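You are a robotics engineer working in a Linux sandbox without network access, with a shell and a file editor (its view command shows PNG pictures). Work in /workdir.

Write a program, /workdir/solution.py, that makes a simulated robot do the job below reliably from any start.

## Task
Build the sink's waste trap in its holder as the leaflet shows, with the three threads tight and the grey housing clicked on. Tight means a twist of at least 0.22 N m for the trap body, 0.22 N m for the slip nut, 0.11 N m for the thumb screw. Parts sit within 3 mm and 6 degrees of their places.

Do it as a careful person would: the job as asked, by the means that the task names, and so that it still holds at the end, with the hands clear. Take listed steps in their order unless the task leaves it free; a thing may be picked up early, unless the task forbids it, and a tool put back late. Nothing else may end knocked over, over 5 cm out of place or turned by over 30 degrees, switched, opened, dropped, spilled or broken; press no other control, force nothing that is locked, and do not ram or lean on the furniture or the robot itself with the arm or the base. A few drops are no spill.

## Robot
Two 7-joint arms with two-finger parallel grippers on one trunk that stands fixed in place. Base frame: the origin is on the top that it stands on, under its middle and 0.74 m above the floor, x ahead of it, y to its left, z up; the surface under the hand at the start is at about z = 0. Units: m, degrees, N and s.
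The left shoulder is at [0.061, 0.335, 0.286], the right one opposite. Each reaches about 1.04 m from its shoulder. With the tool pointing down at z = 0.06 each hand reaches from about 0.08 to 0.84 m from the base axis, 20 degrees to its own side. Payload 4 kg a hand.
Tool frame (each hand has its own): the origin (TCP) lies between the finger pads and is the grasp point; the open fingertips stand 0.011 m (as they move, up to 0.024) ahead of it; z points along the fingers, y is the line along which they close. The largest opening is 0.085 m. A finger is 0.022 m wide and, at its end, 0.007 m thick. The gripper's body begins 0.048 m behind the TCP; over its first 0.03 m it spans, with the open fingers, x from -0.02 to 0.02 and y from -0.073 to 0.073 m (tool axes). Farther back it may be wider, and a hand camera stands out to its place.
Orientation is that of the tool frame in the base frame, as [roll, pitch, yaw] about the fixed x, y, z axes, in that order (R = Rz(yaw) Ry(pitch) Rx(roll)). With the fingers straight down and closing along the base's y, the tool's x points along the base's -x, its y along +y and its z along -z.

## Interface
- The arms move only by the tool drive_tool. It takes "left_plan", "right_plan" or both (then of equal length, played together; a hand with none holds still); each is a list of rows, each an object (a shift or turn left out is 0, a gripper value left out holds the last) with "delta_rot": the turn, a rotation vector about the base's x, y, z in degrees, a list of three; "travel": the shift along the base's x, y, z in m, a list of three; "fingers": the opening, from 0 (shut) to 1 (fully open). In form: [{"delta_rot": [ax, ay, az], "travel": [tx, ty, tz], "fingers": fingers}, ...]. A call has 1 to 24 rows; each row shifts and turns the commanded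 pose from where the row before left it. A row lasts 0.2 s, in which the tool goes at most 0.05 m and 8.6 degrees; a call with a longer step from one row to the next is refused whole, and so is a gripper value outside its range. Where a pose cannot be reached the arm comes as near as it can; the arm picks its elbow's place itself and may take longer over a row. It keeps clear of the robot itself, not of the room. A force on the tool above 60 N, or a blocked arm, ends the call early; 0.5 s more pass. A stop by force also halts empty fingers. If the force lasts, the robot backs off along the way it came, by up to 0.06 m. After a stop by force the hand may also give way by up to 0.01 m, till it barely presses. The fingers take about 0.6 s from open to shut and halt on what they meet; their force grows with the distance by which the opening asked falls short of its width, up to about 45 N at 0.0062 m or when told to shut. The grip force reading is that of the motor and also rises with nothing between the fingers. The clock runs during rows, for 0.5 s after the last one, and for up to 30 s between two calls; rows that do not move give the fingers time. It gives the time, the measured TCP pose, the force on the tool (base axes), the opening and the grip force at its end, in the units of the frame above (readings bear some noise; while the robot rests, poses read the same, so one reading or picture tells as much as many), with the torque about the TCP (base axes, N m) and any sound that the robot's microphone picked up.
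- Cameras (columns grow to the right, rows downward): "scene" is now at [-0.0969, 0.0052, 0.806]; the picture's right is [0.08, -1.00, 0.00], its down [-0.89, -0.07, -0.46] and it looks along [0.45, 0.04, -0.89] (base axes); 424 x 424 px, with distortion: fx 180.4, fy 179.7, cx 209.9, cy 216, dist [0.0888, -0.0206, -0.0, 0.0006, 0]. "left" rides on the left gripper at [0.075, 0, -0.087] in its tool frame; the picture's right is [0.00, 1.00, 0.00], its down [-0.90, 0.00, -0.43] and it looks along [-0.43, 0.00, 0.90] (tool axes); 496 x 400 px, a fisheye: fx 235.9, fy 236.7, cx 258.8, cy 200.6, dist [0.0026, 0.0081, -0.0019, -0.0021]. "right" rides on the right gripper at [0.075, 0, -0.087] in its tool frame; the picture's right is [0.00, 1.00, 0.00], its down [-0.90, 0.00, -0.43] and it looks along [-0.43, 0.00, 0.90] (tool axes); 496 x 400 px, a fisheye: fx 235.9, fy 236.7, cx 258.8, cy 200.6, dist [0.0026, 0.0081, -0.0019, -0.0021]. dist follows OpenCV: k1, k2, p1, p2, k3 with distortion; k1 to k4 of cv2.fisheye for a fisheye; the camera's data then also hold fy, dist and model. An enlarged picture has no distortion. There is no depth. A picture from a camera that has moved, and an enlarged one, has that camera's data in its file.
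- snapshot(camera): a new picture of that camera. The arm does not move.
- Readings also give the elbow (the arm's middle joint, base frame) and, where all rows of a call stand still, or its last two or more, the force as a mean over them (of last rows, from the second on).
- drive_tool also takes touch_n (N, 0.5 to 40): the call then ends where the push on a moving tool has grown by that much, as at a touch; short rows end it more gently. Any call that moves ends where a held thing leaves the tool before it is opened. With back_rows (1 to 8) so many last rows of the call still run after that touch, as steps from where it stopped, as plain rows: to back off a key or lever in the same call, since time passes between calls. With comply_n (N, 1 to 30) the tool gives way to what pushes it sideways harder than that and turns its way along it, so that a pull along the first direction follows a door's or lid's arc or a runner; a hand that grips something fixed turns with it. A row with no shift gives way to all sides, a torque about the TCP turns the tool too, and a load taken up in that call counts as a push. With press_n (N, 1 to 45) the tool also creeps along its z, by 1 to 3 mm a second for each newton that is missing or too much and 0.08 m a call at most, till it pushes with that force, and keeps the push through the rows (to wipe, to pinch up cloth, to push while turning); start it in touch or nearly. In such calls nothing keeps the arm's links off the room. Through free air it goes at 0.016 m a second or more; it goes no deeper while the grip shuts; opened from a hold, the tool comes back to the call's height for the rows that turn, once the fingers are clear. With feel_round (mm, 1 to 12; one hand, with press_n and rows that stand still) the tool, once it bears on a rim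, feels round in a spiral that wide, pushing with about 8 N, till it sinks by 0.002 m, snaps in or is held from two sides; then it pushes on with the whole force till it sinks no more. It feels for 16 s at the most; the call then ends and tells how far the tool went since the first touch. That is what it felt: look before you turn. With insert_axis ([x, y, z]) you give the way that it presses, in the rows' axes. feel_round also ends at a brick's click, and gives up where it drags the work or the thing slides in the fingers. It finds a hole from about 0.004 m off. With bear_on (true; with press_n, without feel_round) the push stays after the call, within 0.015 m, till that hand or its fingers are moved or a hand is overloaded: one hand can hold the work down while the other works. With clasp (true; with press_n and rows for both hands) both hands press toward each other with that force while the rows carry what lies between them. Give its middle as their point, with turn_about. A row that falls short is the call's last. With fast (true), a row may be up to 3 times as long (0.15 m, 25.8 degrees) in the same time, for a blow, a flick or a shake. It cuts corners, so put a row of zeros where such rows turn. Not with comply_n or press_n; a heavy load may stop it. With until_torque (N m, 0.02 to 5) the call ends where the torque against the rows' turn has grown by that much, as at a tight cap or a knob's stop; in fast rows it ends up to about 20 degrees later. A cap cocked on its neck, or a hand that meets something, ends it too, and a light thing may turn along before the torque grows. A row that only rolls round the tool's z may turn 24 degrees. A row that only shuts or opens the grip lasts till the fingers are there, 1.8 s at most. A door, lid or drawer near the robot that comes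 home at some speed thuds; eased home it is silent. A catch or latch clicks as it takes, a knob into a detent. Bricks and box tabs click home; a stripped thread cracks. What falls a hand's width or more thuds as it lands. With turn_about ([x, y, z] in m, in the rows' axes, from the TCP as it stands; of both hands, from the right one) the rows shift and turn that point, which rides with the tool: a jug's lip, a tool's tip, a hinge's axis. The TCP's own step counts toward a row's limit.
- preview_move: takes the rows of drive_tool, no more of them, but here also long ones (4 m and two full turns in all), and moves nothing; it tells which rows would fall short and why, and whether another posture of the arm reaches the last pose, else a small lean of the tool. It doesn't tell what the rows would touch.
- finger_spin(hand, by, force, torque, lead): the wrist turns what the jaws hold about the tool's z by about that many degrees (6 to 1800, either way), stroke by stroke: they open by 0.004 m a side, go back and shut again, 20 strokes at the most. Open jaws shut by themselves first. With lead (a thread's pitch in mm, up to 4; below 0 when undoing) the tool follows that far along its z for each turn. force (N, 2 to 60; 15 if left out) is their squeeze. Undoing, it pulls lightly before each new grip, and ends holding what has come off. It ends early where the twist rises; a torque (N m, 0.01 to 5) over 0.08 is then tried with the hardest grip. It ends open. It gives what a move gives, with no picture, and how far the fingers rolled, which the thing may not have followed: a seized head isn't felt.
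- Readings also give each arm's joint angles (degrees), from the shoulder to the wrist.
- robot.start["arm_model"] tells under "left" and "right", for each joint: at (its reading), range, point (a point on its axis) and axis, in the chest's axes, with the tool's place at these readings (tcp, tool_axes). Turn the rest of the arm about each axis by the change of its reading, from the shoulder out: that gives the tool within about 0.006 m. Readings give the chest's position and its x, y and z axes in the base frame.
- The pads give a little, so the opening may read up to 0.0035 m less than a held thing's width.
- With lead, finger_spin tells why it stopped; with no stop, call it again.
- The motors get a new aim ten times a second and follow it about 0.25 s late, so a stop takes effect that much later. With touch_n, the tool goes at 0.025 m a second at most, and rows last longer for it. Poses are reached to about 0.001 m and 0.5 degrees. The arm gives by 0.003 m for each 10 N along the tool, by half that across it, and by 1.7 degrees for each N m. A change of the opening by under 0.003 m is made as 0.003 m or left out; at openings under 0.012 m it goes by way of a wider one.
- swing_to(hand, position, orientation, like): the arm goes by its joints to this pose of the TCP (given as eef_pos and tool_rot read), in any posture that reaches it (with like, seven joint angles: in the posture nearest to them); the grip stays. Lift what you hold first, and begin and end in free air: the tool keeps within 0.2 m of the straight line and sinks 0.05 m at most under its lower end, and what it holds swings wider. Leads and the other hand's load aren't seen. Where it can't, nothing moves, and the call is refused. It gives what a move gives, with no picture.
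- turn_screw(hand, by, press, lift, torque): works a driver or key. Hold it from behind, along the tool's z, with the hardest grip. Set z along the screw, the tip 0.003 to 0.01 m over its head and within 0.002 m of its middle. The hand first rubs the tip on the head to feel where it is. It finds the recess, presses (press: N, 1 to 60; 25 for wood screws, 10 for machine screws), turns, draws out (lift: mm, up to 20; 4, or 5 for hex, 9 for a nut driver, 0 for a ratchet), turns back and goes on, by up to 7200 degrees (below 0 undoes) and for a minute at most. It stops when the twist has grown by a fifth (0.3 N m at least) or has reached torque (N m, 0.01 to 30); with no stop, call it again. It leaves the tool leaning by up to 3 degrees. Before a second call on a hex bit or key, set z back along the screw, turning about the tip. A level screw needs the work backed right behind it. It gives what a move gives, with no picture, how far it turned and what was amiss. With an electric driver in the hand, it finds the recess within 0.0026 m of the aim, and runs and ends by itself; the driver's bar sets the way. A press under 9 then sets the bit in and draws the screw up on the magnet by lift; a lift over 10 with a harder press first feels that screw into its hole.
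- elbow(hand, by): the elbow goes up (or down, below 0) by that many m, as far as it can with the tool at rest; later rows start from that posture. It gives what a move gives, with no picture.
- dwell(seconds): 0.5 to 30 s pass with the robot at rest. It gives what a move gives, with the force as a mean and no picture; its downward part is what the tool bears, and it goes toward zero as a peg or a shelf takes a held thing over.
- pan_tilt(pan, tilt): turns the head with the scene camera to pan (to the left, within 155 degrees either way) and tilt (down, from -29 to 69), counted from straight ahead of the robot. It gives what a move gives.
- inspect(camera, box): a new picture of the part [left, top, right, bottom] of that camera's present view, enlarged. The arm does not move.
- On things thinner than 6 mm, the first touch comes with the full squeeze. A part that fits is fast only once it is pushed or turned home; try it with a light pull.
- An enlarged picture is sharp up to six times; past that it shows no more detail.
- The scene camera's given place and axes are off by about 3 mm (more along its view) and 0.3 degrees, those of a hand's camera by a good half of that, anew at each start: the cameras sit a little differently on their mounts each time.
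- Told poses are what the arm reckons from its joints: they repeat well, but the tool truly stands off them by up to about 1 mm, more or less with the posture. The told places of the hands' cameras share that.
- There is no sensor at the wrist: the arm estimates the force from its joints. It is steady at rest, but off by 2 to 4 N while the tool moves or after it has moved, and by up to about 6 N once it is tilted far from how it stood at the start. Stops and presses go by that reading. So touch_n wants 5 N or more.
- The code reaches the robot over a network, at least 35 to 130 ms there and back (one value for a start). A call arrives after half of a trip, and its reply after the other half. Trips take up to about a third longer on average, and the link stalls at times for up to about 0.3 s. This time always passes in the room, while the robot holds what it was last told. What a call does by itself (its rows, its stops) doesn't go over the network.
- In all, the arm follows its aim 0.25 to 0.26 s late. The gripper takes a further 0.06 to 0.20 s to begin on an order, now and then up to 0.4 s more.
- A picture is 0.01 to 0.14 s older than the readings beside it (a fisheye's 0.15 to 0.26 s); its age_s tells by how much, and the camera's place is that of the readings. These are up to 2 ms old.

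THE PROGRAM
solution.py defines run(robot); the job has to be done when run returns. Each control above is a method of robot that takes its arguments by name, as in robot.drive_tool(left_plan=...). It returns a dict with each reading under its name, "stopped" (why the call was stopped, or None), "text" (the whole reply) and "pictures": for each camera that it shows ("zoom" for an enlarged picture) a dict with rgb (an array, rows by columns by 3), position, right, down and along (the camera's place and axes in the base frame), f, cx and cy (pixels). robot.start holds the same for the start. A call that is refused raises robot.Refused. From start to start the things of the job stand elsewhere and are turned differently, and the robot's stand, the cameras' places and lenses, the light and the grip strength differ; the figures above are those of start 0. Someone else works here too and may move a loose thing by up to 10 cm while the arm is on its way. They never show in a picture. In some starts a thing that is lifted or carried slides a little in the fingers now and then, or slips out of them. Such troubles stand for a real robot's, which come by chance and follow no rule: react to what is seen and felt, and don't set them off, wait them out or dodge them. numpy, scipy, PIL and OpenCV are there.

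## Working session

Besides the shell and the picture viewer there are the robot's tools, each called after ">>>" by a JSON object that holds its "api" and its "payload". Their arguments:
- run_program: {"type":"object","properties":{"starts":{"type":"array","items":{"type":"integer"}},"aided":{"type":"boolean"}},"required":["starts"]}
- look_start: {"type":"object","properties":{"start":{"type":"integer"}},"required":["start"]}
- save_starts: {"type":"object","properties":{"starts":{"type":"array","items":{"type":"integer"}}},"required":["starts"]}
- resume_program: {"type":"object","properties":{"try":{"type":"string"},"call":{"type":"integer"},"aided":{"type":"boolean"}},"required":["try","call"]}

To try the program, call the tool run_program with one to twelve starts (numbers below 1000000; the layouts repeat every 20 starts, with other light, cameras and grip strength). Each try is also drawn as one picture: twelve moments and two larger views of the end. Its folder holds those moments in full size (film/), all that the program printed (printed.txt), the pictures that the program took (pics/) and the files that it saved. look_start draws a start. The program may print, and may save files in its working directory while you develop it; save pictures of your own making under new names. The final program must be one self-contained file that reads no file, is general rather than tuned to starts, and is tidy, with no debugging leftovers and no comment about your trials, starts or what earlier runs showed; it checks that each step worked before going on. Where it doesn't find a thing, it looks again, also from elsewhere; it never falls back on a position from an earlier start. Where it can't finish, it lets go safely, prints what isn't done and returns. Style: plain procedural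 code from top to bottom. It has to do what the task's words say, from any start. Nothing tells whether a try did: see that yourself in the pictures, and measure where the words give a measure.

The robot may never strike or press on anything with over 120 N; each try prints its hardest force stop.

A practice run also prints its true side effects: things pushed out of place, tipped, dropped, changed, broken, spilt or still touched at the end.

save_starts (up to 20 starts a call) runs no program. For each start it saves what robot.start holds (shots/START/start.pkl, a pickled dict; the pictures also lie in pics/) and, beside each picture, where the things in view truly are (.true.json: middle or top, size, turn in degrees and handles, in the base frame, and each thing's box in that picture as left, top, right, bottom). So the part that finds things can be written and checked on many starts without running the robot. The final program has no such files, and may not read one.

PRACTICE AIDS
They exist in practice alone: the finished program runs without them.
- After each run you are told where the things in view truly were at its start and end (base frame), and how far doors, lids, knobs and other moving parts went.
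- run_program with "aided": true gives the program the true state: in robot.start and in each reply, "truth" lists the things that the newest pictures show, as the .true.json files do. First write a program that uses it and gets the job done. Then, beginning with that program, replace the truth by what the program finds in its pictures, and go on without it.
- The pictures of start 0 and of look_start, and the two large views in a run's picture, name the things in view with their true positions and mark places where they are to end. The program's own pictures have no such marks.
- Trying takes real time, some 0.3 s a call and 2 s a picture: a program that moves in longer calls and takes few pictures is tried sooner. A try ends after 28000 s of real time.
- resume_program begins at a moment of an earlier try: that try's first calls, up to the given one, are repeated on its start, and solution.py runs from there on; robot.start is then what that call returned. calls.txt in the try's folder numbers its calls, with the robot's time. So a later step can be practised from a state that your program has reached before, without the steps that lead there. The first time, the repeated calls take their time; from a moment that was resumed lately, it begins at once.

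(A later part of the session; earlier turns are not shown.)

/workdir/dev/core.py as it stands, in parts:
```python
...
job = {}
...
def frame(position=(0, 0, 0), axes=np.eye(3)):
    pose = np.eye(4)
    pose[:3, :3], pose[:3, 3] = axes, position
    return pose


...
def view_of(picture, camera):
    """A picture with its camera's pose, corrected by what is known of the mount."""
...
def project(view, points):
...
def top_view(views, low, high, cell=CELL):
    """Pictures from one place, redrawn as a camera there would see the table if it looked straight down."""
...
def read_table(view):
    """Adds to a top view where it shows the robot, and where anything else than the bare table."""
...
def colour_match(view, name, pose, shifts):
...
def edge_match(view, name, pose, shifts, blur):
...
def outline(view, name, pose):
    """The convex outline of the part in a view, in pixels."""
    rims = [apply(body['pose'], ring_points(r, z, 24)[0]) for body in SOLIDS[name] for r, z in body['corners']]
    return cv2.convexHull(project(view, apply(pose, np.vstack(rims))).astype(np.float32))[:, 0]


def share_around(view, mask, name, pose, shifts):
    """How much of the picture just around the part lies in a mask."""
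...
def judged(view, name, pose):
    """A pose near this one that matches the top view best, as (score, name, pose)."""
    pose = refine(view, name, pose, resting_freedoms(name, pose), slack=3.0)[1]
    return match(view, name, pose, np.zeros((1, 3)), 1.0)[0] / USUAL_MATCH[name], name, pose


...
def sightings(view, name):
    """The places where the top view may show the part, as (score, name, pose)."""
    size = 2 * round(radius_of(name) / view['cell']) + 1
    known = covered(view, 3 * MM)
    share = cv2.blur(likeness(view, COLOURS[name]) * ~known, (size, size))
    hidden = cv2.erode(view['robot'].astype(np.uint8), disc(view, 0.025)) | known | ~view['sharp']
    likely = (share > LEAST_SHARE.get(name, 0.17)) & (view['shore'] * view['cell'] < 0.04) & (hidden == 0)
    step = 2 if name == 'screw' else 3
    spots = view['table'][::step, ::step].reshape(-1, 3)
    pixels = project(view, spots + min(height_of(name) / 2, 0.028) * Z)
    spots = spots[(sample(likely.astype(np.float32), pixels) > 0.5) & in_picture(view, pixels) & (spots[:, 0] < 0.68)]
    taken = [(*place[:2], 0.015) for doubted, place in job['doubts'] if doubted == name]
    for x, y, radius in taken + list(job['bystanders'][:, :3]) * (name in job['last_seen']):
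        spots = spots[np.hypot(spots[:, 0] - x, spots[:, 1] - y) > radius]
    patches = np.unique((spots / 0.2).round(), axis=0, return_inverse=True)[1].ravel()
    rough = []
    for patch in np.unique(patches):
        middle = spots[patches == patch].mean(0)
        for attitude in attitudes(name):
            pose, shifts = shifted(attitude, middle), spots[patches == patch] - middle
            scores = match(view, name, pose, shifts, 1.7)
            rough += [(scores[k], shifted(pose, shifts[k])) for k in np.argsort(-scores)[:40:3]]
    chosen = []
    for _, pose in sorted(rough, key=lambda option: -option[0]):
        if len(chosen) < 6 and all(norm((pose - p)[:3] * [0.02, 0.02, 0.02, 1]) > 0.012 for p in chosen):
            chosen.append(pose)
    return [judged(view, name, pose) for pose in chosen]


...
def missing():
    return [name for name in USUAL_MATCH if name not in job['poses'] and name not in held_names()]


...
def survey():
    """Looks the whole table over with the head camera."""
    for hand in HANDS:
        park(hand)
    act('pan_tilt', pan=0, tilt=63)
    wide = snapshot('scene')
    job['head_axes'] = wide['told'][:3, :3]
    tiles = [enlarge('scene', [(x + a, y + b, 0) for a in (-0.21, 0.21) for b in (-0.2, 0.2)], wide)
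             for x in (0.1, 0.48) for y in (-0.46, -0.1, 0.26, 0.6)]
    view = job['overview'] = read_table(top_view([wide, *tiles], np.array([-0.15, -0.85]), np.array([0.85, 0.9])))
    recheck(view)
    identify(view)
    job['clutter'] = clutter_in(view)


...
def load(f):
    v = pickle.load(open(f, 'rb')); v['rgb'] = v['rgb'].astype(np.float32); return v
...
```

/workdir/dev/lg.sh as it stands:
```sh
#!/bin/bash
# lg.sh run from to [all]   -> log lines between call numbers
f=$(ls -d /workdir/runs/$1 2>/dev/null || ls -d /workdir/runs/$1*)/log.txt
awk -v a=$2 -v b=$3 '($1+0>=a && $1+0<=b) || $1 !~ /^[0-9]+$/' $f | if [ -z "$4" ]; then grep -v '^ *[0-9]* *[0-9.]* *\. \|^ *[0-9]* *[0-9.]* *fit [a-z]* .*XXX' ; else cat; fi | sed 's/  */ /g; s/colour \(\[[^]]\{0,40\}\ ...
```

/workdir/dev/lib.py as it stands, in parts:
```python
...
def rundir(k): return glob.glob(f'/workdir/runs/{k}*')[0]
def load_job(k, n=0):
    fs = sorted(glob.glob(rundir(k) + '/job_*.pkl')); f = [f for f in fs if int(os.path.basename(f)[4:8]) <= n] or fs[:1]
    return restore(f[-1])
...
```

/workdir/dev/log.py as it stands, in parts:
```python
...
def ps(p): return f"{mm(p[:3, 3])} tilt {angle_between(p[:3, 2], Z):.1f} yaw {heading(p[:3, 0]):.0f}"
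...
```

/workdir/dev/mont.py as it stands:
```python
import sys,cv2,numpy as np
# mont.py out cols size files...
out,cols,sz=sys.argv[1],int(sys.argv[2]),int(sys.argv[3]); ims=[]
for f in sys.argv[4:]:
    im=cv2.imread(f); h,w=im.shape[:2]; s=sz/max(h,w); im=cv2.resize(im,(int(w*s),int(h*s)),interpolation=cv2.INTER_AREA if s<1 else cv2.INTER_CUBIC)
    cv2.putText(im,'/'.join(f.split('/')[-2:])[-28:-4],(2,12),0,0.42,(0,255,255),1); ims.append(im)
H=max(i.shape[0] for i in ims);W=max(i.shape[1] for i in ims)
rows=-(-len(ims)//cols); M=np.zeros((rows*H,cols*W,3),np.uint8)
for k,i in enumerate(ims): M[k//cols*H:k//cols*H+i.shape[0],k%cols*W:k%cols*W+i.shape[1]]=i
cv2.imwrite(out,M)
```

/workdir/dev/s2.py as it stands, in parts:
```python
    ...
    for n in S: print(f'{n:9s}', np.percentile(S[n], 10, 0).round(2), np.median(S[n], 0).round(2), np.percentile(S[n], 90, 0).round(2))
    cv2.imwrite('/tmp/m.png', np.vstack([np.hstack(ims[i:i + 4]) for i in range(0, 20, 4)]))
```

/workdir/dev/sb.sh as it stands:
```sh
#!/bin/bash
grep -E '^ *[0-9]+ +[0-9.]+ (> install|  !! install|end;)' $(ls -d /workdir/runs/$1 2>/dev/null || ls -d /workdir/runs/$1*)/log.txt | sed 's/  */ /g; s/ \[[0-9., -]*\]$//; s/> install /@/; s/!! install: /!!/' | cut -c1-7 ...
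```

```bash
cd /workdir; cat > /tmp/b.py <<'E'
exec(open('/workdir/dev/lib.py').read())
load_job('046_start12', 69)
ov = job['overview']
im = np.ascontiguousarray(ov['rgb'][:, :, ::-1]).astype(np.uint8)
for x,y,r,b,t in job['clutter']:
    u = project(ov, np.array([x,y,0.])); cv2.circle(im, tuple(int(a) for a in u), 2, (0,0,255), -1)
for n,p in job['poses'].items():
    cv2.polylines(im, [outline(ov,n,p).round().astype(np.int32)], True, (0,255,0), 1)
c = im[200:720, 250:850]
cv2.imwrite('/tmp/m.png', cv2.resize(c, None, fx=1.6, fy=1.6, interpolation=cv2.INTER_CUBIC))
for n in ('housing','cup'):
    job['poses'].pop('cup', None)
    print(n, [(round(s,2), ps(p)) for s,_,p in sightings(ov, n)])
pose = frame([0.274,0.111,0])
print(judged(ov,'housing',pose)[0], colour_match(ov,'housing',pose,np.zeros((1,3))), share_around(ov, ov['things'],'housing',pose,np.zeros((1,3))), edge_match(ov,'housing',pose,np.zeros((1,3)),1.0))
E
OMP_NUM_THREADS=1 python3 /tmp/b.py
```

```text
housing [(np.float64(0.9), '[274.0 112.9 0.0] tilt 0.0 yaw 0'), (np.float64(0.45), '[104.6 -16.5 0.0] tilt 0.0 yaw 0'), (np.float64(0.16), '[287.6 -370.8 0.0] tilt 0.0 yaw 0'), (np.float64(0.15), '[256.7 100.6 0.0] tilt 0.0 yaw 0'), (np.float64(0.21), '[304.4 -367.9 0.0] tilt 0.0 yaw 0'), (np.float64(0.17), '[287.8 -564.8 0.0] tilt 0.0 yaw 0')]
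cup [(np.float64(0.34), '[439.5 -279.1 0.0] tilt 0.0 yaw 0'), (np.float64(0.32), '[99.0 -14.0 0.0] tilt 0.0 yaw 0'), (np.float64(0.3), '[452.3 -283.8 0.0] tilt 0.0 yaw 0'), (np.float64(0.17), '[59.1 -283.6 0.0] tilt 0.0 yaw 0'), (np.float64(0.21), '[419.3 -282.7 0.0] tilt 0.0 yaw 0'), (np.float64(0.19), '[515.1 -341.2 0.0] tilt 0.0 yaw 0')]
0.8981864442618482 [0.5623] [0.3403] [0.5747]
```

View /tmp/m.png

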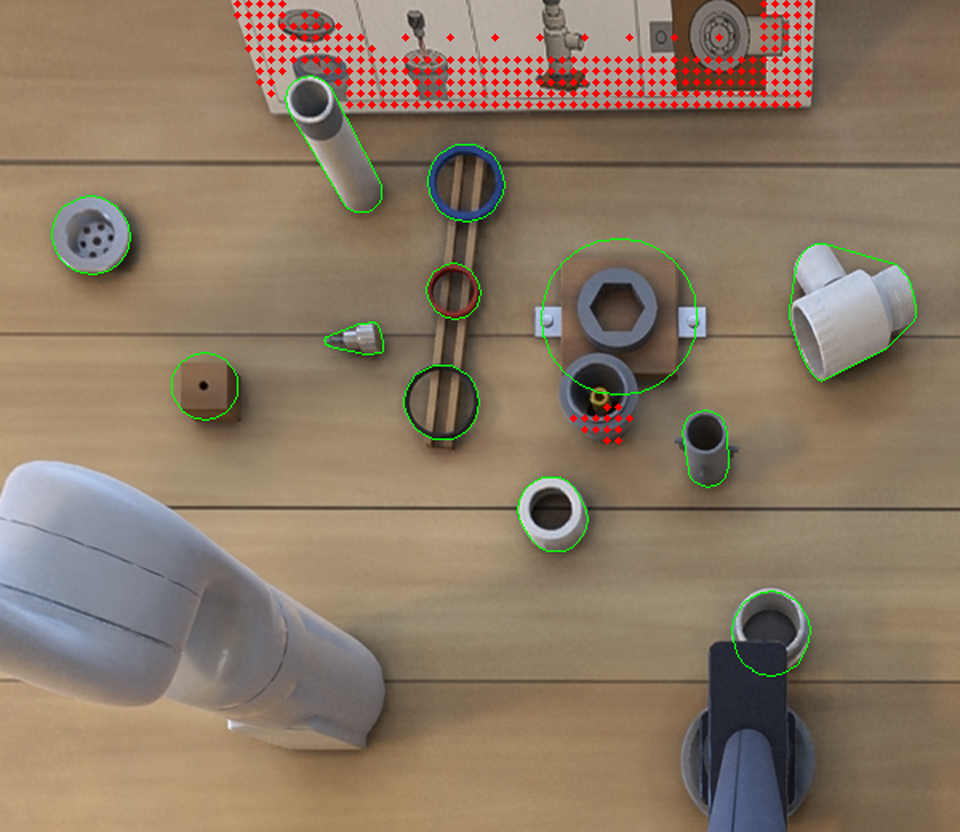

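```bash
cd /workdir; ls runs/046_start12/pics | sed -n 1,70p | tr '\n' ' '; cat runs/046_start12/pics/$(ls runs/046_start12/pics | grep json | sed -n 30p) | head -c 700; echo; sed -n 80,90p runs/046_start12/calls.txt | cut -c1-150
```

```text
000_left.json 000_left.png 000_right.json 000_right.png 000_scene.json 000_scene.png 008_scene.json 008_scene.png 009_zoom.json 009_zoom.png 010_zoom.json 010_zoom.png 011_zoom.json 011_zoom.png 012_zoom.json 012_zoom.png 013_zoom.json 013_zoom.png 014_zoom.json 014_zoom.png 015_zoom.json 015_zoom.png 016_zoom.json 016_zoom.png 020_left.json 020_left.png 021_zoom.json 021_zoom.png 027_left.json 027_left.png 028_zoom.json 028_zoom.png 032_zoom.json 032_zoom.png 036_zoom.json 036_zoom.png 042_zoom.json 042_zoom.png 046_zoom.json 046_zoom.png 051_zoom.json 051_zoom.png 054_zoom.json 054_zoom.png 062_zoom.json 062_zoom.png 067_zoom.json 067_zoom.png 073_zoom.json 073_zoom.png 076_zoom.json 076_zoom.png 081_zoom.json 081_zoom.png 084_zoom.json 084_zoom.png 094_zoom.json 094_zoom.png 104_right.json 104_right.png 105_zoom.json 105_zoom.png 109_scene.json 109_scene.png 110_zoom.json 110_zoom.png 111_zoom.json 111_zoom.png 112_zoom.json 112_zoom.png {"position": [0.0967, -0.0139, 0.421], "right": [0.0063, 1.0, -0.0002], "down": [0.9037, -0.0056, 0.4282], "along": [0.4281, -0.0029, -0.9038], "f": 235.9, "cx": 258.8, "cy": 200.6, "fy": 236.7, "dist": [0.0026, 0.0081, -0.0019, -0.0021], "model": "fisheye", "age_s": 0.247}
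80 210.0 s swing_to
81 213.9 s swing_to
82 217.8 s swing_to
83 221.7 s swing_to
84 222.8 s drive_tool
85 222.9 s snapshot
86 222.9 s inspect
87 227.9 s swing_to
88 231.7 s swing_to
89 232.8 s pan_tilt
90 232.8 s snapshot
```

```bash
cd /workdir; cat >> dev/lib.py <<'E'
import json
def load_pic(k, tag, camera):
    f = glob.glob(rundir(k) + f'/pics/{tag}_*.json')[0]
    p = json.load(open(f)); p['rgb'] = cv2.imread(f[:-4] + 'png')[:, :, ::-1]
    return view_of(p, camera)
E
cat > /tmp/b.py <<'E'
exec(open('/workdir/dev/lib.py').read())
load_job('046_start12', 79)
views = [load_pic('046_start12', '104', 'right'), load_pic('046_start12', '105', 'right')]
spot = np.array([0.097,-0.015,0])
view = read_table(top_view(views, spot[:2] - 0.33, spot[:2] + 0.33))
view['robot'] &= False
view['sharp'] &= np.abs(view['table'] - spot).max(2) < 0.23
im = np.ascontiguousarray(view['rgb'][:, :, ::-1]).astype(np.uint8)
print(missing())
for n in ('housing','cup'):
    ss = sightings(view, n)
    print(n, [(round(s,2), ps(p)) for s,_,p in ss[:3]])
    pose = frame([0.18,0.009,0]); z = np.zeros((1,3))
    s,_,pose = judged(view,n,pose)
    print(s, colour_match(view,n,pose,z), share_around(view, view['things'],n,pose,z), edge_match(view,n,pose,z,1.0))
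print(np.round(job['bystanders'][np.hypot(job['bystanders'][:,0]-.18, job['bystanders'][:,1]-.009)<0.06],3))
cv2.imwrite('/tmp/m.png', cv2.resize(im, None, fx=1.6, fy=1.6, interpolation=cv2.INTER_CUBIC))
E
OMP_NUM_THREADS=1 python3 /tmp/b.py
```

```text
['cup', 'housing']
housing [(np.float64(0.96), '[272.3 113.1 0.0] tilt 0.0 yaw 0'), (np.float64(0.79), '[180.6 10.5 0.0] tilt 0.0 yaw 0'), (np.float64(0.21), '[255.1 101.6 0.0] tilt 0.0 yaw 0')]
0.7915766058177167 [0.3491] [0.1003] [0.6052]
cup [(np.float64(0.73), '[178.9 10.3 0.0] tilt 0.0 yaw 0'), (np.float64(0.22), '[163.7 8.8 0.0] tilt 0.0 yaw 0')]
0.7334716537998377 [0.2459] [0.1224] [0.8089]
[]
```

View /tmp/m.png

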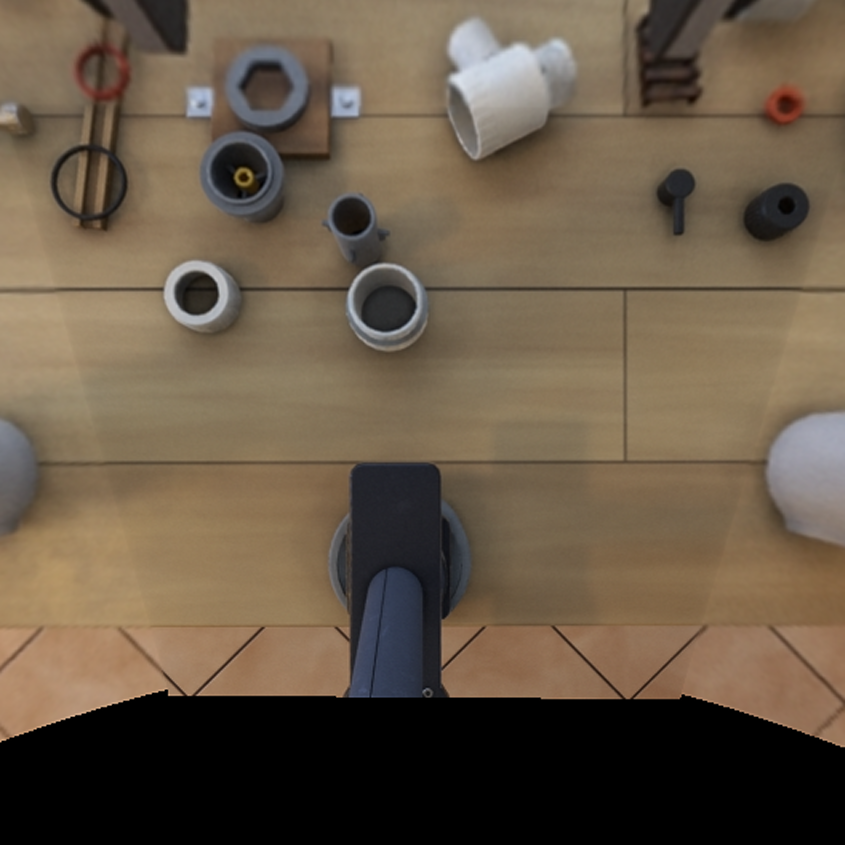

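```bash
cd /workdir/dev; ls -lt --time-style=+%d_%H:%M *.py | awk '{print $6, $7}' | head -50 | tr '\n' ';'; echo; grep -l "identify" *.py | tr '\n' ' '; echo; ls ../runs | tr '\n' ' '; du -sh ../runs; df -h /workdir | tail -1
```

```text
26_07:02 lib.py;26_06:43 core.py;26_06:43 p7.py;26_06:43 p6.py;26_06:42 p4.py;26_06:42 p5.py;26_06:39 q1.py;26_06:39 p3.py;26_05:54 p1.py;26_05:32 t6.py;26_05:32 log.py;26_04:43 u5.py;26_04:43 p2.py;26_04:41 u4.py;26_04:39 u3.py;26_04:20 ed.py;26_04:17 u2.py;26_04:17 u1.py;26_04:05 t5.py;26_04:05 dbg.py;26_04:03 t3.py;26_03:59 t4.py;26_03:47 s5.py;26_03:47 s3.py;26_03:45 s6.py;26_03:39 s4.py;26_03:12 s2.py;26_03:11 s1.py;26_03:09 e28.py;26_02:49 e27.py;26_02:43 e26.py;26_02:41 e25.py;26_02:37 e24.py;26_02:33 e23.py;26_02:30 e22.py;26_02:27 e21.py;26_02:27 ey.py;26_02:25 e20.py;26_02:24 e19.py;26_02:22 e18.py;26_02:18 e17.py;26_02:16 e16.py;26_02:15 e15.py;26_02:14 e14.py;26_02:12 e13.py;26_02:10 t2.py;26_02:09 t1.py;26_02:09 aid.py;26_02:04 e11.py;26_02:04 ex.py;
core.py log.py p5.py s5.py s6.py 
002_start1 003_start0 004_start0 005_start0 006_start3 007_start20 008_start20 009_start0 010_start0 011_start0 012_start0 013_start0 014_start0 015_start0 016_start0 017_start0 018_start0 019_start0 020_start0 021_start0 022_start0 023_start0 024_start0 025_start0 026_start0 027_start0 028_start0 029_start0 030_start0 031_start0 032_start0 033_start0 034_start0 035_start0 036_start100 036_start101 036_start102 036_start103 036_start104 036_start105 036_start106 036_start107 036_start108 036_start109 037_start110 037_start111 037_start112 037_start113 037_start114 037_start115 037_start116 037_start117 037_start118 037_start119 038_start0 039_start1 039_start2 039_start3 039_start4 040_start1 041_start3 041_start4 041_start5 041_start6 041_start7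 041_start8 042_start10 042_start3 042_start5 042_start6 042_start7 042_start9 043_start3 043_start5 044_start10 044_start11 044_start3 044_start6 044_start7 044_start9 045_start3 046_start12 046_start13 046_start14 046_start15 046_start16 046_start17 6.3G	../runs
/dev/vda        252G  7.9G   74G  10% /
```

```bash
cd /workdir/dev; cat s5.py; echo -----; cat s6.py | head -50; cat dbg.py | head -40; ls ../runs/036_start100 | head; ls ../shots | tr '\n' ' '
```

```text
from s3 import *
def fresh(): job.update(poses={}, load={}, doubts=[], handled=set(), rail=np.zeros((0,5)))
if __name__ == '__main__':
  for s in map(int, sys.argv[1:]):
    t0 = time.time(); v, T = cached(s); P = true_poses(T); fresh(); identify(v); out = []
    for n in USUAL_MATCH:
        if n not in job['poses']: out.append(n + ' MISSING'); continue
        p = job['poses'][n]; sc = match(v, n, p, np.zeros((1, 3)), 1.0)[0] / USUAL_MATCH[n]
        if not right(n, p, P): out.append(f'{n} WRONG {sc:.2f} {middle_of(n,p).round(2)}')
        elif sc < .72: out.append(f'{n} {sc:.2f}')
    t1 = time.time(); C = clutter_in(v)
    for k, spot in enumerate([(0.14, 0.55), (0.2, 0.02)]):
        if missing():
            D = folder(s); vs = [load(f'{D}/hand{k}.pkl'), load(f'{D}/handz{k}.pkl')]; now = job['now']; job['now'] = vs[0]['now']; was = missing()
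            hv = read_table(top_view(vs, np.array(spot) - .33, np.array(spot) + .33, 1.25 * MM)); identify(hv); job['now'] = now
            out += [f'hand{k}: {n} {right(n, job["poses"][n], P)}' for n in was if n in job['poses']]; C = clutter_in(v)
    print(s, f'{t1-t0:.0f}s {time.time()-t1:.1f}s', len(C), '; '.join(out), flush=True)
    pickle.dump((job['poses'], C, job['rail']), open(f'/tmp/found{s}.pkl', 'wb'))
    im = overlay(v, [(n, p, (), ()) for n, p in job['poses'].items()])
    for x, y, r, _, h in C:
        c = cv2.applyColorMap(np.uint8([[min(255, h * 1600)]]), cv2.COLORMAP_JET)[0, 0].tolist()
        cv2.circle(im, project(v, np.array([x, y, 0])).round().astype(int).tolist(), int(r / v['cell'] * .55), c, -1)
    cv2.imwrite(f'/tmp/cl{s}.png', im[100:720, 100:1300])
-----
from s5 import *
for s in map(int, sys.argv[1:]):
    v, T = cached(s); P = true_poses(T); D = folder(s); ims = []
    for k, spot in enumerate([(0.14, 0.55), (0.2, 0.02)]):
        t0 = time.time(); fresh()
        vs = [load(f'{D}/hand{k}.pkl'), load(f'{D}/handz{k}.pkl')]; job['now'] = vs[0]['now']
        v = read_table(top_view(vs, np.array(spot) - .33, np.array(spot) + .33, 1.25 * MM)); identify(v); out = []
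        for n, p in job['poses'].items():
            sc = match(v, n, p, np.zeros((1, 3)), 1.0)[0]; out.append(f'{n} {sc:.2f}' + ('' if right(n, p, P) else ' WRONG'))
        print(s, k, f'{time.time()-t0:.0f}s', '; '.join(out), flush=True)
        im = overlay(v, [(n, p, (), ()) for n, p in job['poses'].items()]); im[v['robot']] = im[v['robot']] // 2 + np.uint8([0, 0, 80]); ims.append(cv2.resize(im, (340, 340), interpolation=cv2.INTER_AREA))
    cv2.imwrite(f'/tmp/h{s}.png', np.hstack(ims))

import pickle
np.set_printoptions(precision=4, suppress=True, linewidth=170)
def begin_dbg(robot):
    job.update(robot=robot, now=robot.start, mount={c: np.eye(4) for c in (*HANDS, 'scene')}, lens={})
    for hand in HANDS:
        lens = view_of(robot.start['pictures'][hand], hand)
        lens['on_tool'] = inverse(tool_of(hand)) @ lens['told']
        job['lens'][hand] = lens
def keep(name, view):
    v = {k: x for k, x in view.items() if isinstance(k, str)}; v['rgb'] = v['rgb'].astype(np.uint8)
    v['now'] = {k: x for k, x in job['now'].items() if k not in ('pictures', 'text')}
    pickle.dump(v, open(name + '.pkl', 'wb'))
def load(f):
    v = pickle.load(open(f, 'rb')); v['rgb'] = v['rgb'].astype(np.float32); return v
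def brief(h, tag=''):
    r = job['now']
    print(tag, 't', r['t'], h[0], r[h+'_eef_pos'], 'F', r[h+'_wrist_force'], 'M', r[h+'_moment'], 'w', r[h+'_gripper_width'], r[h+'_gripper_force'], r['stopped'] or '', [l for l in r['text'].split('\n') if ':' not in l or not l.startswith(('t:','left','right','chest','head'))])
def overlay(view, items, scale=1):
    im = cv2.resize(np.ascontiguousarray(view['rgb'][:, :, ::-1]).astype(np.uint8), None, fx=scale, fy=scale, interpolation=cv2.INTER_CUBIC)
    for name, pose, others, boxes in items:
        p, w = visible_edges(view, name, pose, others, boxes, 2 * MM)
        for u in (project(view, apply(pose, p)) + .5) * scale - .5: cv2.circle(im, tuple(int(round(x * 8)) for x in u), 6, (0, 255, 0), -1, cv2.LINE_AA, 3)
    return im
calls.txt
film
film.png
hand0.pkl
hand1.pkl
handz0.pkl
handz1.pkl
pics
printed.txt
solution.py
0 1 10 11 12 13 14 15 16 17 18 19 2 3 4 5 6 7 8 9 
```

```bash
cd /workdir/dev; cat s3.py | head -40; ls /tmp/*.pkl | head -5; ls /tmp/*.pkl | wc -l
```

```text
from s2 import *
import core
def cached(s):
    rgb, shown, pose, T, now = pickle.load(open(f'/tmp/top{s}.pkl', 'rb')); cell = 1.25 * MM; low, high = np.array([-0.15, -0.85]), np.array([0.85, 0.9]); eye = pose[:3, 3]
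    xs, ys = np.arange(high[0], low[0], -cell), np.arange(high[1], low[1], -cell)
    v = {'pose': pose, 'f': np.full(2, eye[2] / cell), 'model': None, 'dist': None, 'middle': (high - eye[:2])[::-1] / cell, 'rgb': rgb.astype(np.float32), 'shown': shown, 'sharp': shown, 'cell': cell, 'table': np.dstack([*np.meshgrid(xs, ys, indexing='ij'), np.zeros((len(xs), len(ys)))])}
    job['now'] = now; return read_table(v), T
def right(n, p, P):
    if n == 'holder': return 'block' not in P or norm((p[:3, 3] - P['block'][:3, 3])[:2] - [.06, -.315]) < .04
    return n in P and norm(middle_of(n, p) - middle_of(n, P[n])) < .012 and (angle_between(p[:3, 2], P[n][:3, 2]) < 15)
if __name__ == '__main__':
    for s in map(int, sys.argv[1:]):
        t0 = time.time(); v, T = cached(s); P = true_poses(T); out = []
        for n in ('holder', 'block', *ORDER):
            S = sightings(v, n, False)
            good = max([sc for sc, _, p in S if right(n, p, P)], default=0); bad = max([sc for sc, _, p in S if not right(n, p, P)], default=0)
            w = max([x for x in S if not right(n, x[2], P)], key=lambda x: x[0], default=None); who = ''
            if w and bad > .75 * good:
                m = middle_of(n, w[2]); near = min(P, key=lambda k: norm(middle_of(k, P[k]) - m)); who = '(' + (near[:4] if norm((middle_of(near, P[near]) - m)[:2]) < .04 else '%.2f,%.2f' % tuple(m[:2])) + ')'
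            out.append(f'{n[:4]} {good*100:2.0f}/{bad*100:2.0f}{who}')
        print(s, f'{time.time()-t0:.0f}s', ' '.join(out), flush=True)
/tmp/found100.pkl
/tmp/found101.pkl
/tmp/found102.pkl
/tmp/found103.pkl
/tmp/found104.pkl
40
```

```bash
cd /workdir; grep -l -i "slip\|left the tool\|fell\|thud" runs/04*/log.txt; grep -h -i "left the\|thud\|slipped" runs/04*/log.txt runs/03[89]*/log.txt | sed 's/  */ /g' | cut -c1-250 | head -30; cd dev; ./sb.sh 046_start14; ./sb.sh 046_start16;  ./sb.sh 046_start15
```

```text
runs/041_start3/log.txt
runs/041_start6/log.txt
runs/041_start7/log.txt
runs/044_start10/log.txt
runs/046_start14/log.txt
runs/046_start15/log.txt
 446 984.0 . swing_ l -> [358.0 -24.4 278.6] F[ 0. -0.8 1. ] w16.3 j7 18 STOP stopped (left hand): the held thing left the tool; the commanded pose is now the measured one
 446 984.0 !! pick_up: the arm was stopped: stopped (left hand): the held thing left the tool; the commanded pose is now the measured one 
 446 984.0 !! install: the arm was stopped: stopped (left hand): the held thing left the tool; the commanded pose is now the measured one 
 477 1026.6 . drive_ l 1r f=16.8 -> [325.1 -49.2 244.6] F[-0.5 -0.6 2.3] w16.7 j7 46 HEARD thud
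 478 1028.7 . drive_ l 8r -> [327.2 -55.5 293.9] F[-1.2 -1.6 -0.2] w16.7 j7 46 HEARD thud, thud
 461 1009.1 . drive_ r 2r -> [374.2 -49.6 252.3] F[ 0.4 0.4 -1.1] w0.0 j7 48 STOP stopped in row 2 (right hand): the held thing left the tool; the commanded pose is now the measured one
 576 1228.2 . drive_ l 10r -> [157.3 693.5 146.4] F[ 0.7 0.9 -1. ] w38.4 j7 2 HEARD thud, thud
 277 610.7 . drive_ l 7r -> [356.1 136.0 280.2] F[-0.1 -1.2 1. ] w6.7 j7 -63 HEARD thud
 291 622.7 . drive_ l 3r -> [361.4 124.5 226.4] F[ 2.3 -0.7 2.1] w0.0 j7 -72 STOP stopped in row 2 (left hand): the held thing left the tool; the commanded pose is now the measured one HEARD thud
 362 733.9 . drive_ l 7r -> [489.1 267.7 92.2] F[1. 0.7 0.1] w0.0 j7 140 STOP stopped in row 7 (left hand): the held thing left the tool; the commanded pose is now the measured one
 453 893.2 . swing_ l -> [318.6 -76.4 80.1] F[-0.8 0.4 1.4] w0.0 j7 115 STOP stopped (left hand): the held thing left the tool; the commanded pose is now the measured one
 453 893.2 !! put_down: the arm was stopped: stopped (left hand): the held thing left the tool; the commanded pose is now the measured one 
 453 893.2 !! leave_off: the arm was stopped: stopped (left hand): the held thing left the tool; the commanded pose is now the measured one 
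 305 714.9 . swing_ l -> [416.1 56.3 184.9] F[-2. -2.3 1.6] w39.6 j7 52 STOP stopped (left hand): the held thing left the tool; the commanded pose is now the measured one HEARD thud
 305 714.9 !! line_up: the arm was stopped: stopped (left hand): the held thing left the tool; the commanded pose is now the measured one 
 305 714.9 !! set_in: the arm was stopped: stopped (left hand): the held thing left the tool; the commanded pose is now the measured one 
 305 714.9 !! install: the arm was stopped: stopped (left hand): the held thing left the tool; the commanded pose is now the measured one 
 685 1390.5 . drive_ l 7r -> [424.8 169.1 85.6] F[-0.2 -1.1 -0.5] w9.5 j7 -21 STOP stopped in row 7 (left hand): the held thing left the tool; the commanded pose is now the measured one
 123 246.4 . swing_ l -> [299.9 -167.6 147.1] F[7.2 1.5 1. ] w22.1 j7 100 STOP stopped (left hand): the held thing left the tool; the commanded pose is now the measured one
 123 246.4 !! line_up: the arm was stopped: stopped (left hand): the held thing left the tool; the commanded pose is now the measured one 
 123 246.4 !! set_in: the arm was stopped: stopped (left hand): the held thing left the tool; the commanded pose is now the measured one 
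 123 246.4 !! install: the arm was stopped: stopped (left hand): the held thing left the tool; the commanded pose is now the measured one 
 285 635.2 . swing_ r -> [178.1 89.8 65.4] F[ 0. 1.6 -0.4] w40.0 j7 -37 STOP stopped (right hand): the held thing left the tool; the commanded pose is now the measured one
 285 635.2 !! put_down: the arm was stopped: stopped (right hand): the held thing left the tool; the commanded pose is now the measured one 
 285 635.2 !! regrip: the arm was stopped: stopped (right hand): the held thing left the tool; the commanded pose is now the measured one 
 285 635.2 !! install: the arm was stopped: stopped (right hand): the held thing left the tool; the commanded pose is now the measured one 
 467 1047.9 . swing_ l -> [411.2 96.0 219.9] F[-0.8 -0.2 -1.6] w0.0 j7 85 STOP stopped (left hand): the held thing left the tool; the commanded pose is now the measured one HEARD thud
 467 1047.9 !! line_up: the arm was stopped: stopped (left hand): the held thing left the tool; the commanded pose is now the measured one 
 467 1047.9 !! set_in: the arm was stopped: stopped (left hand): the held thing left the tool; the commanded pose is now the measured one 
 467 1047.9 !! install: the arm was stopped: stopped (left hand): the held thing left the tool; the commanded pose is now the measured one 
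60@cup;87@seal;112@tube;123 !!the arm was stopped: stopped (left hand): the held thing;125@tube;139 !!the tube is not where it was seen;141@tube;212 !!the tube does not go in;214@tube;226 !!the tube does not go in;228@tube;243 !!the tube does not go in;245@tube;260 !!the tube does not go in;262@tube;277 !!the tube does not go in;279@tube;291 !!the tube does not go in;305 end; real 398 cpu 57;
64@cup;73 !!the cup is not where it was seen;75@cup;126@seal;158@tube;181@body;259@pipe;285@washer;313 !!the washer cannot be made out in the fingers;315@washer;318 !!the washer cannot be made out in the fingers;318@washer;321 !!the washer cannot be made out in the fingers;321@washer;333 !!the washer sits too high;335@washer;360@nut;412@housing;453@gasket;486@strainer;517@screw;648 end; real 964 cpu 97;
55@cup;83@seal;114@tube;139@body;209@pipe;236@washer;268@nut;285 !!the arm was stopped: stopped (right hand): the held thing;287@nut;353@housing;391@gasket;419@strainer;446@screw;559 end; real 952 cpu 87;
```

```bash
cd /workdir/dev; W=200 ./lg.sh 046_start16 296 336; ls ../runs/046_start16/v03[01]*jpg ../runs/046_start16/v032*jpg | tr '\n' ' '; W=200 ./lg.sh 046_start14 123 215 | grep -v '> \|missing'
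```

```text
 300 701.0 > set_in washer right lean 0 w 3.8 room 22.7
 300 701.0 > line_up washer right lean 0 w 3.8 room 22.7
 305 706.4 held washer q=0.76 [349.2 -150.3 218.4] tilt 2.8 yaw -0 moved [0.7 -0.1 0.5] | TRUE [349.0 -150.0 221.0] tilt 2 yaw -87.0 z [217.0 225.0] err [0.3 -0.2 0.5]
 309 710.2 held washer q=0.66 [347.8 -150.8 204.2] tilt 8.0 yaw 0 moved [0.2 -0.5 -1.2] | TRUE [347.0 -150.0 208.0] tilt 1 yaw -87.0 z [205.0 212.0] err [0.7 -0.4 -0.8]
 313 713.8 !! line_up: the washer cannot be made out in the fingers
 313 713.8 !! set_in: the washer cannot be made out in the fingers
 313 713.8 !! install: the washer cannot be made out in the fingers
 313 713.8 > withdraw 
 315 717.2 > install washer
 315 717.2 > set_in washer right lean 10 w 3.8 room 22.7
 315 717.2 > line_up washer right lean 10 w 3.8 room 22.7
 318 719.6 !! line_up: the washer cannot be made out in the fingers
 318 719.6 !! set_in: the washer cannot be made out in the fingers
 318 719.6 !! install: the washer cannot be made out in the fingers
 318 719.6 > withdraw 
 318 719.6 > install washer
 318 719.6 > set_in washer right lean 10 w 3.8 room 22.7
 318 719.6 > line_up washer right lean 10 w 3.8 room 22.7
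 321 722.2 !! line_up: the washer cannot be made out in the fingers
 321 722.2 !! set_in: the washer cannot be made out in the fingers
 321 722.2 !! install: the washer cannot be made out in the fingers
 321 722.2 > withdraw 
 321 722.2 > install washer
 321 722.2 > set_in washer right lean 10 w 3.8 room 22.7
 321 722.2 > line_up washer right lean 10 w 3.8 room 22.7
 324 724.9 held washer q=0.61 [348.5 -149.8 218.2] tilt 0.5 yaw 0 moved [0.0 0.4 0.2] | TRUE [348.0 -150.0 222.0] tilt 9 yaw -87.0 z [215.0 229.0] err [0.4 0.2 -0.8]
 328 728.7 held washer q=0.64 [348.2 -151.4 205.1] tilt 0.8 yaw 0 moved [0.2 -0.1 0.2] | TRUE [347.0 -151.0 209.0] tilt 10 yaw -87.0 z [202.0 216.0] err [1.2 -0.5 -0.9]
 330 732.5 > let_go right 
 332 736.2 > look_in_trap right washer
 333 736.2 fit washer q=0.85 [349.0 -150.7 186.8] tilt 21.7 yaw -3 | TRUE [349.0 -150.0 190.0] tilt 23 yaw -94.0 z [177.0 203.0] err [1.0 -0.3 -0.3]
 333 736.2 < look_in_trap [349.0 -150.7 186.8] tilt 21.7 yaw -3
 333 736.2 !! install: the washer sits too high
 333 736.2 > withdraw 
 335 741.2 > install washer
 335 741.2 > pick_up washer right lean 22 w 3.8 room 25.0
../runs/046_start16/v0305_held_washer.jpg ../runs/046_start16/v0309_held_washer.jpg ../runs/046_start16/v0313_held_washer.jpg ../runs/046_start16/v0318_held_washer.jpg ../runs/046_start16/v0321_held_washer.jpg ../runs/046_start16/v0324_held_washer.jpg ../runs/046_start16/v0328_held_washer.jpg  123 246.4 !! line_up: the arm was stopped: stopped (left hand): the held thing left the tool; the commanded pose is now the measured one 
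 123 246.4 !! set_in: the arm was stopped: stopped (left hand): the held thing left the tool; the commanded pose is now the measured one 
 123 246.4 !! install: the arm was stopped: stopped (left hand): the held thing left the tool; the commanded pose is now the measured one 
 132 268.2 found tube [248.7 -228.8 15.9] tilt 90.0 yaw -66
 135 274.3 fit tube q=0.54 [248.4 -228.0 15.9] tilt 90.0 yaw -65 | TRUE [260.0 -255.0 18.0] tilt 87 yaw -159.0 z [-18.0 54.0] err [1.1 -0.2 -2.0]
 135 274.3 < look_at [248.4 -228.0 15.9] tilt 90.0 yaw -65 
 139 285.7 fit tube q=0.46 [245.8 -222.9 15.9] tilt 90.0 yaw -65 | TRUE [260.0 -255.0 18.0] tilt 87 yaw -159.0 z [-18.0 54.0] err [-1.6 4.9 -2.0]
 139 285.7 !! look_at: the tube is not where it was seen 
 139 285.7 !! pick_up: the tube is not where it was seen 
 139 285.7 !! regrip: the tube is not where it was seen 
 139 285.7 !! install: the tube is not where it was seen 
 156 311.1 found tube [263.3 -287.0 15.9] tilt 90.0 yaw 108
 159 325.5 fit tube q=0.54 [273.7 -281.6 15.9] tilt 90.0 yaw 115 | TRUE [260.0 -255.0 18.0] tilt 87 yaw -159.0 z [-18.0 54.0] err [1.0 0.5 -2.0]
 159 325.5 < look_at [273.7 -281.6 15.9] tilt 90.0 yaw 115 
 163 335.2 fit tube q=0.54 [274.7 -283.6 15.9] tilt 90.0 yaw 116 | TRUE [260.0 -255.0 18.0] tilt 87 yaw -159.0 z [-18.0 54.0] err [1.7 -1.6 -2.0]
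 163 335.2 < look_at [274.7 -283.6 15.9] tilt 90.0 yaw 116 
 175 359.6 held tube q=0.83 [193.4 -192.8 41.7] tilt 3.2 yaw 150 moved [3.6 -2.2 1.6] | TRUE [192.0 -191.0 71.0] tilt 177 yaw -75.0 z [39.0 103.0] err [0.2 -0.7 0.7]
 184 374.1 fit tube q=0.80 [190.3 -190.1 0.0] tilt 0.0 yaw 150 
 184 374.1 < look_at [190.3 -190.1 0.0] tilt 0.0 yaw 150 
 192 395.0 fit tube q=0.74 [190.2 -191.1 0.0] tilt 0.0 yaw 150 
 192 395.0 < look_at [190.2 -191.1 0.0] tilt 0.0 yaw 150 
 204 413.1 held tube q=0.75 [348.5 -51.5 99.5] tilt 0.3 yaw 150 moved [-0.3 -0.8 -0.1] | TRUE [348.0 -50.0 130.0] tilt 180 yaw -75.0 z [99.0 160.0] err [0.6 -1.3 -0.5]
 208 417.1 held tube q=0.74 [348.8 -49.8 85.8] tilt 0.4 yaw 150 moved [-0.1 -0.1 0.3] | TRUE [348.0 -49.0 116.0] tilt 180 yaw -75.0 z [86.0 146.0] err [0.6 -0.9 -0.2]
 210 423.2 < lower 55.2 
 212 441.7 < lower 55.1 
 212 441.7 !! set_in: the tube does not go in 
 212 441.7 !! install: the tube does not go in 
```

```bash
cd /workdir/dev; R=../runs/046_start16; Q=../runs/046_start14; python3 mont.py /tmp/m.png 3 440 $R/v0305_held_washer.jpg $R/v0313_held_washer.jpg $R/v0324_held_washer.jpg $Q/v0135_tube.jpg $Q/v0139_tube.jpg $Q/v0163_tube.jpg
```

```text
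(no output)
```

View /tmp/m.png

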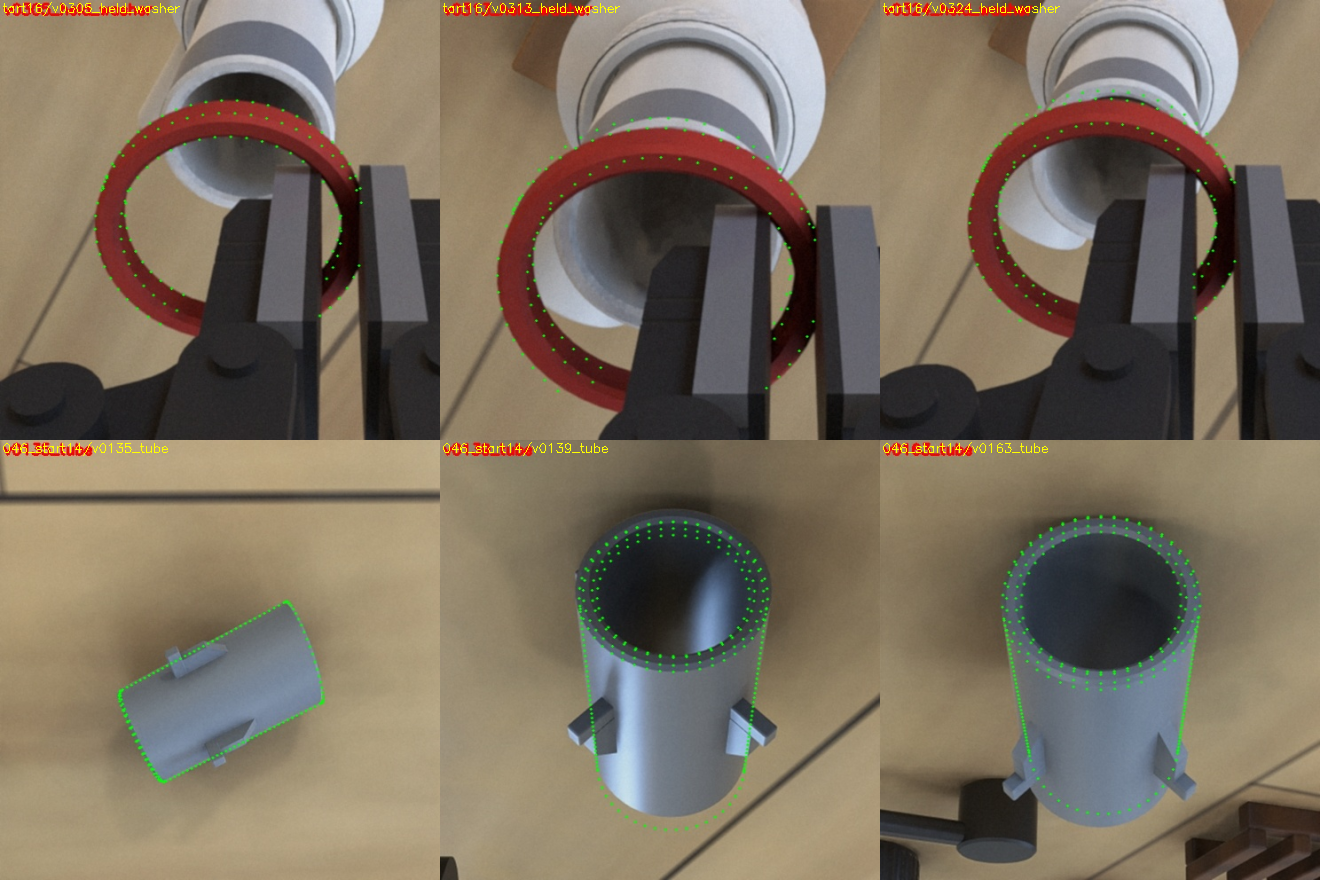

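```bash
cd /workdir; for r in runs/04[2-6]*; do grep -E "held (washer)|fit washer.*tilt|washer (sits|cannot)" $r/log.txt | grep -v "line_up:\|set_in:" | sed 's/  */ /g' | awk -v r=$(basename $r) '{ if ($3=="held") {printf "%s %s H q%s tilt %s/%s mv %s %s %s err %s %s %s\n", r, $1, substr($5,3), $10, $23, $14,$15,$16, $(NF-2),$(NF-1),$NF} else if ($3=="fit") { if ($8+0>100) printf "%s %s   -> z %s tilt %s\n", r, $1, $8, $10} else printf "%s %s !!\n", r, $1}'; done | sed 's/_start/s/' | cut -c1-100 | head -90
```

```text
043s3 302 H q0.82 tilt 9.2/10 mv [-0.7 0.8 2.0] err [-0.9 1.0 0.4]
043s3 306 H q0.81 tilt 0.2/1 mv [0.4 -0.1 -0.3] err [-0.4 1.5 0.1]
043s3 315   -> z 186.8] tilt 14.3
043s3 315 !!
043s3 324   -> z 186.0] tilt 14.4
043s3 337   -> z 144.1] tilt 3.3
043s5 307 H q0.86 tilt 6.8/7 mv [-0.3 -0.6 1.4] err [0.1 -0.6 0.0]
043s5 311 H q0.85 tilt 0.4/1 mv [-0.1 0.5 -0.3] err [0.0 -0.3 -0.3]
043s5 317   -> z 143.4] tilt 9.1
044s10 283 H q0.82 tilt 1.9/2 mv [-1.5 0.6 0.5] err [-0.0 0.7 0.1]
044s10 287 H q0.82 tilt 0.2/1 mv [-0.1 0.1 -0.2] err [-0.6 0.7 -0.6]
044s10 294   -> z 145.9] tilt 4.0
044s11 270 H q0.83 tilt 5.6/6 mv [-0.6 0.7 1.2] err [-0.6 -0.1 0.5]
044s11 274 H q0.85 tilt 0.4/0 mv [0.3 0.1 0.2] err [-0.0 0.8 0.7]
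044s11 283   -> z 144.3] tilt 12.7
044s3 289 H q0.80 tilt 2.3/2 mv [-0.9 1.1 0.5] err [-0.4 0.6 0.4]
044s3 293 H q0.80 tilt 0.2/1 mv [0.2 -0.2 -0.1] err [-0.8 1.2 -0.2]
044s3 298   -> z 143.3] tilt 13.6
044s6 298 H q0.79 tilt 1.1/1 mv [-1.4 0.9 0.3] err [-0.9 0.1 -0.2]
044s6 302 H q0.80 tilt 0.1/1 mv [0.4 -0.0 0.1] err [-0.5 -0.2 0.6]
044s6 308   -> z 143.6] tilt 4.1
044s7 266 H q0.82 tilt 2.3/3 mv [0.3 0.9 1.4] err [0.3 0.4 -0.2]
044s7 270 H q0.81 tilt 0.5/1 mv [-0.1 0.2 0.0] err [-0.0 0.4 0.3]
044s7 275   -> z 143.6] tilt 3.1
044s9 308 H q0.74 tilt 5.5/6 mv [0.3 0.9 1.2] err [0.3 0.7 0.4]
044s9 312 H q0.76 tilt 0.2/0 mv [-0.1 0.0 0.6] err [0.7 0.4 0.5]
044s9 320   -> z 143.8] tilt 3.3
046s13 284 H q0.76 tilt 4.6/5 mv [-1.1 -0.8 0.7] err [0.3 -0.8 -0.1]
046s13 288 H q0.78 tilt 0.1/1 mv [0.0 0.1 0.2] err [-0.5 -1.2 -0.5]
046s13 297   -> z 186.1] tilt 12.3
046s13 297 !!
046s13 306   -> z 187.0] tilt 16.1
046s13 317 H q0.72 tilt 14.9/15 mv [2.4 -0.3 -4.9] err [0.6 -0.3 0.3]
046s13 321 H q0.80 tilt 0.3/1 mv [-0.3 -0.2 0.3] err [1.2 -0.7 0.3]
046s13 325 H q0.78 tilt 0.2/1 mv [0.4 0.0 -0.0] err [1.5 -0.6 0.0]
046s13 334   -> z 144.7] tilt 2.6
046s15 255 H q0.79 tilt 0.8/1 mv [-0.5 -0.0 0.3] err [-0.4 0.0 -0.2]
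046s15 259 H q0.80 tilt 0.3/1 mv [0.1 0.2 0.1] err [0.5 0.3 -0.5]
046s15 268   -> z 146.9] tilt 10.3
046s16 305 H q0.76 tilt 2.8/2 mv [0.7 -0.1 0.5] err [0.3 -0.2 0.5]
046s16 309 H q0.66 tilt 8.0/1 mv [0.2 -0.5 -1.2] err [0.7 -0.4 -0.8]
046s16 313 !!
046s16 318 !!
046s16 321 !!
046s16 324 H q0.61 tilt 0.5/9 mv [0.0 0.4 0.2] err [0.4 0.2 -0.8]
046s16 328 H q0.64 tilt 0.8/10 mv [0.2 -0.1 0.2] err [1.2 -0.5 -0.9]
046s16 333   -> z 186.8] tilt 21.7
046s16 333 !!
046s16 339   -> z 187.5] tilt 22.1
046s16 347 H q0.86 tilt 20.2/21 mv [-2.6 -1.1 -7.2] err [-0.2 -0.0 0.5]
046s16 351 H q0.85 tilt 0.4/1 mv [-0.0 -0.1 0.0] err [-0.3 -0.7 0.5]
046s16 360   -> z 143.2] tilt 11.4
046s17 270 H q0.76 tilt 0.7/1 mv [-1.0 0.8 0.4] err [0.1 0.1 0.5]
046s17 274 H q0.78 tilt 0.2/0 mv [0.1 -0.1 -0.1] err [0.3 0.7 -0.0]
046s17 280   -> z 144.2] tilt 4.4grep: runs/045_start3/log.txt: No such file or directory
```

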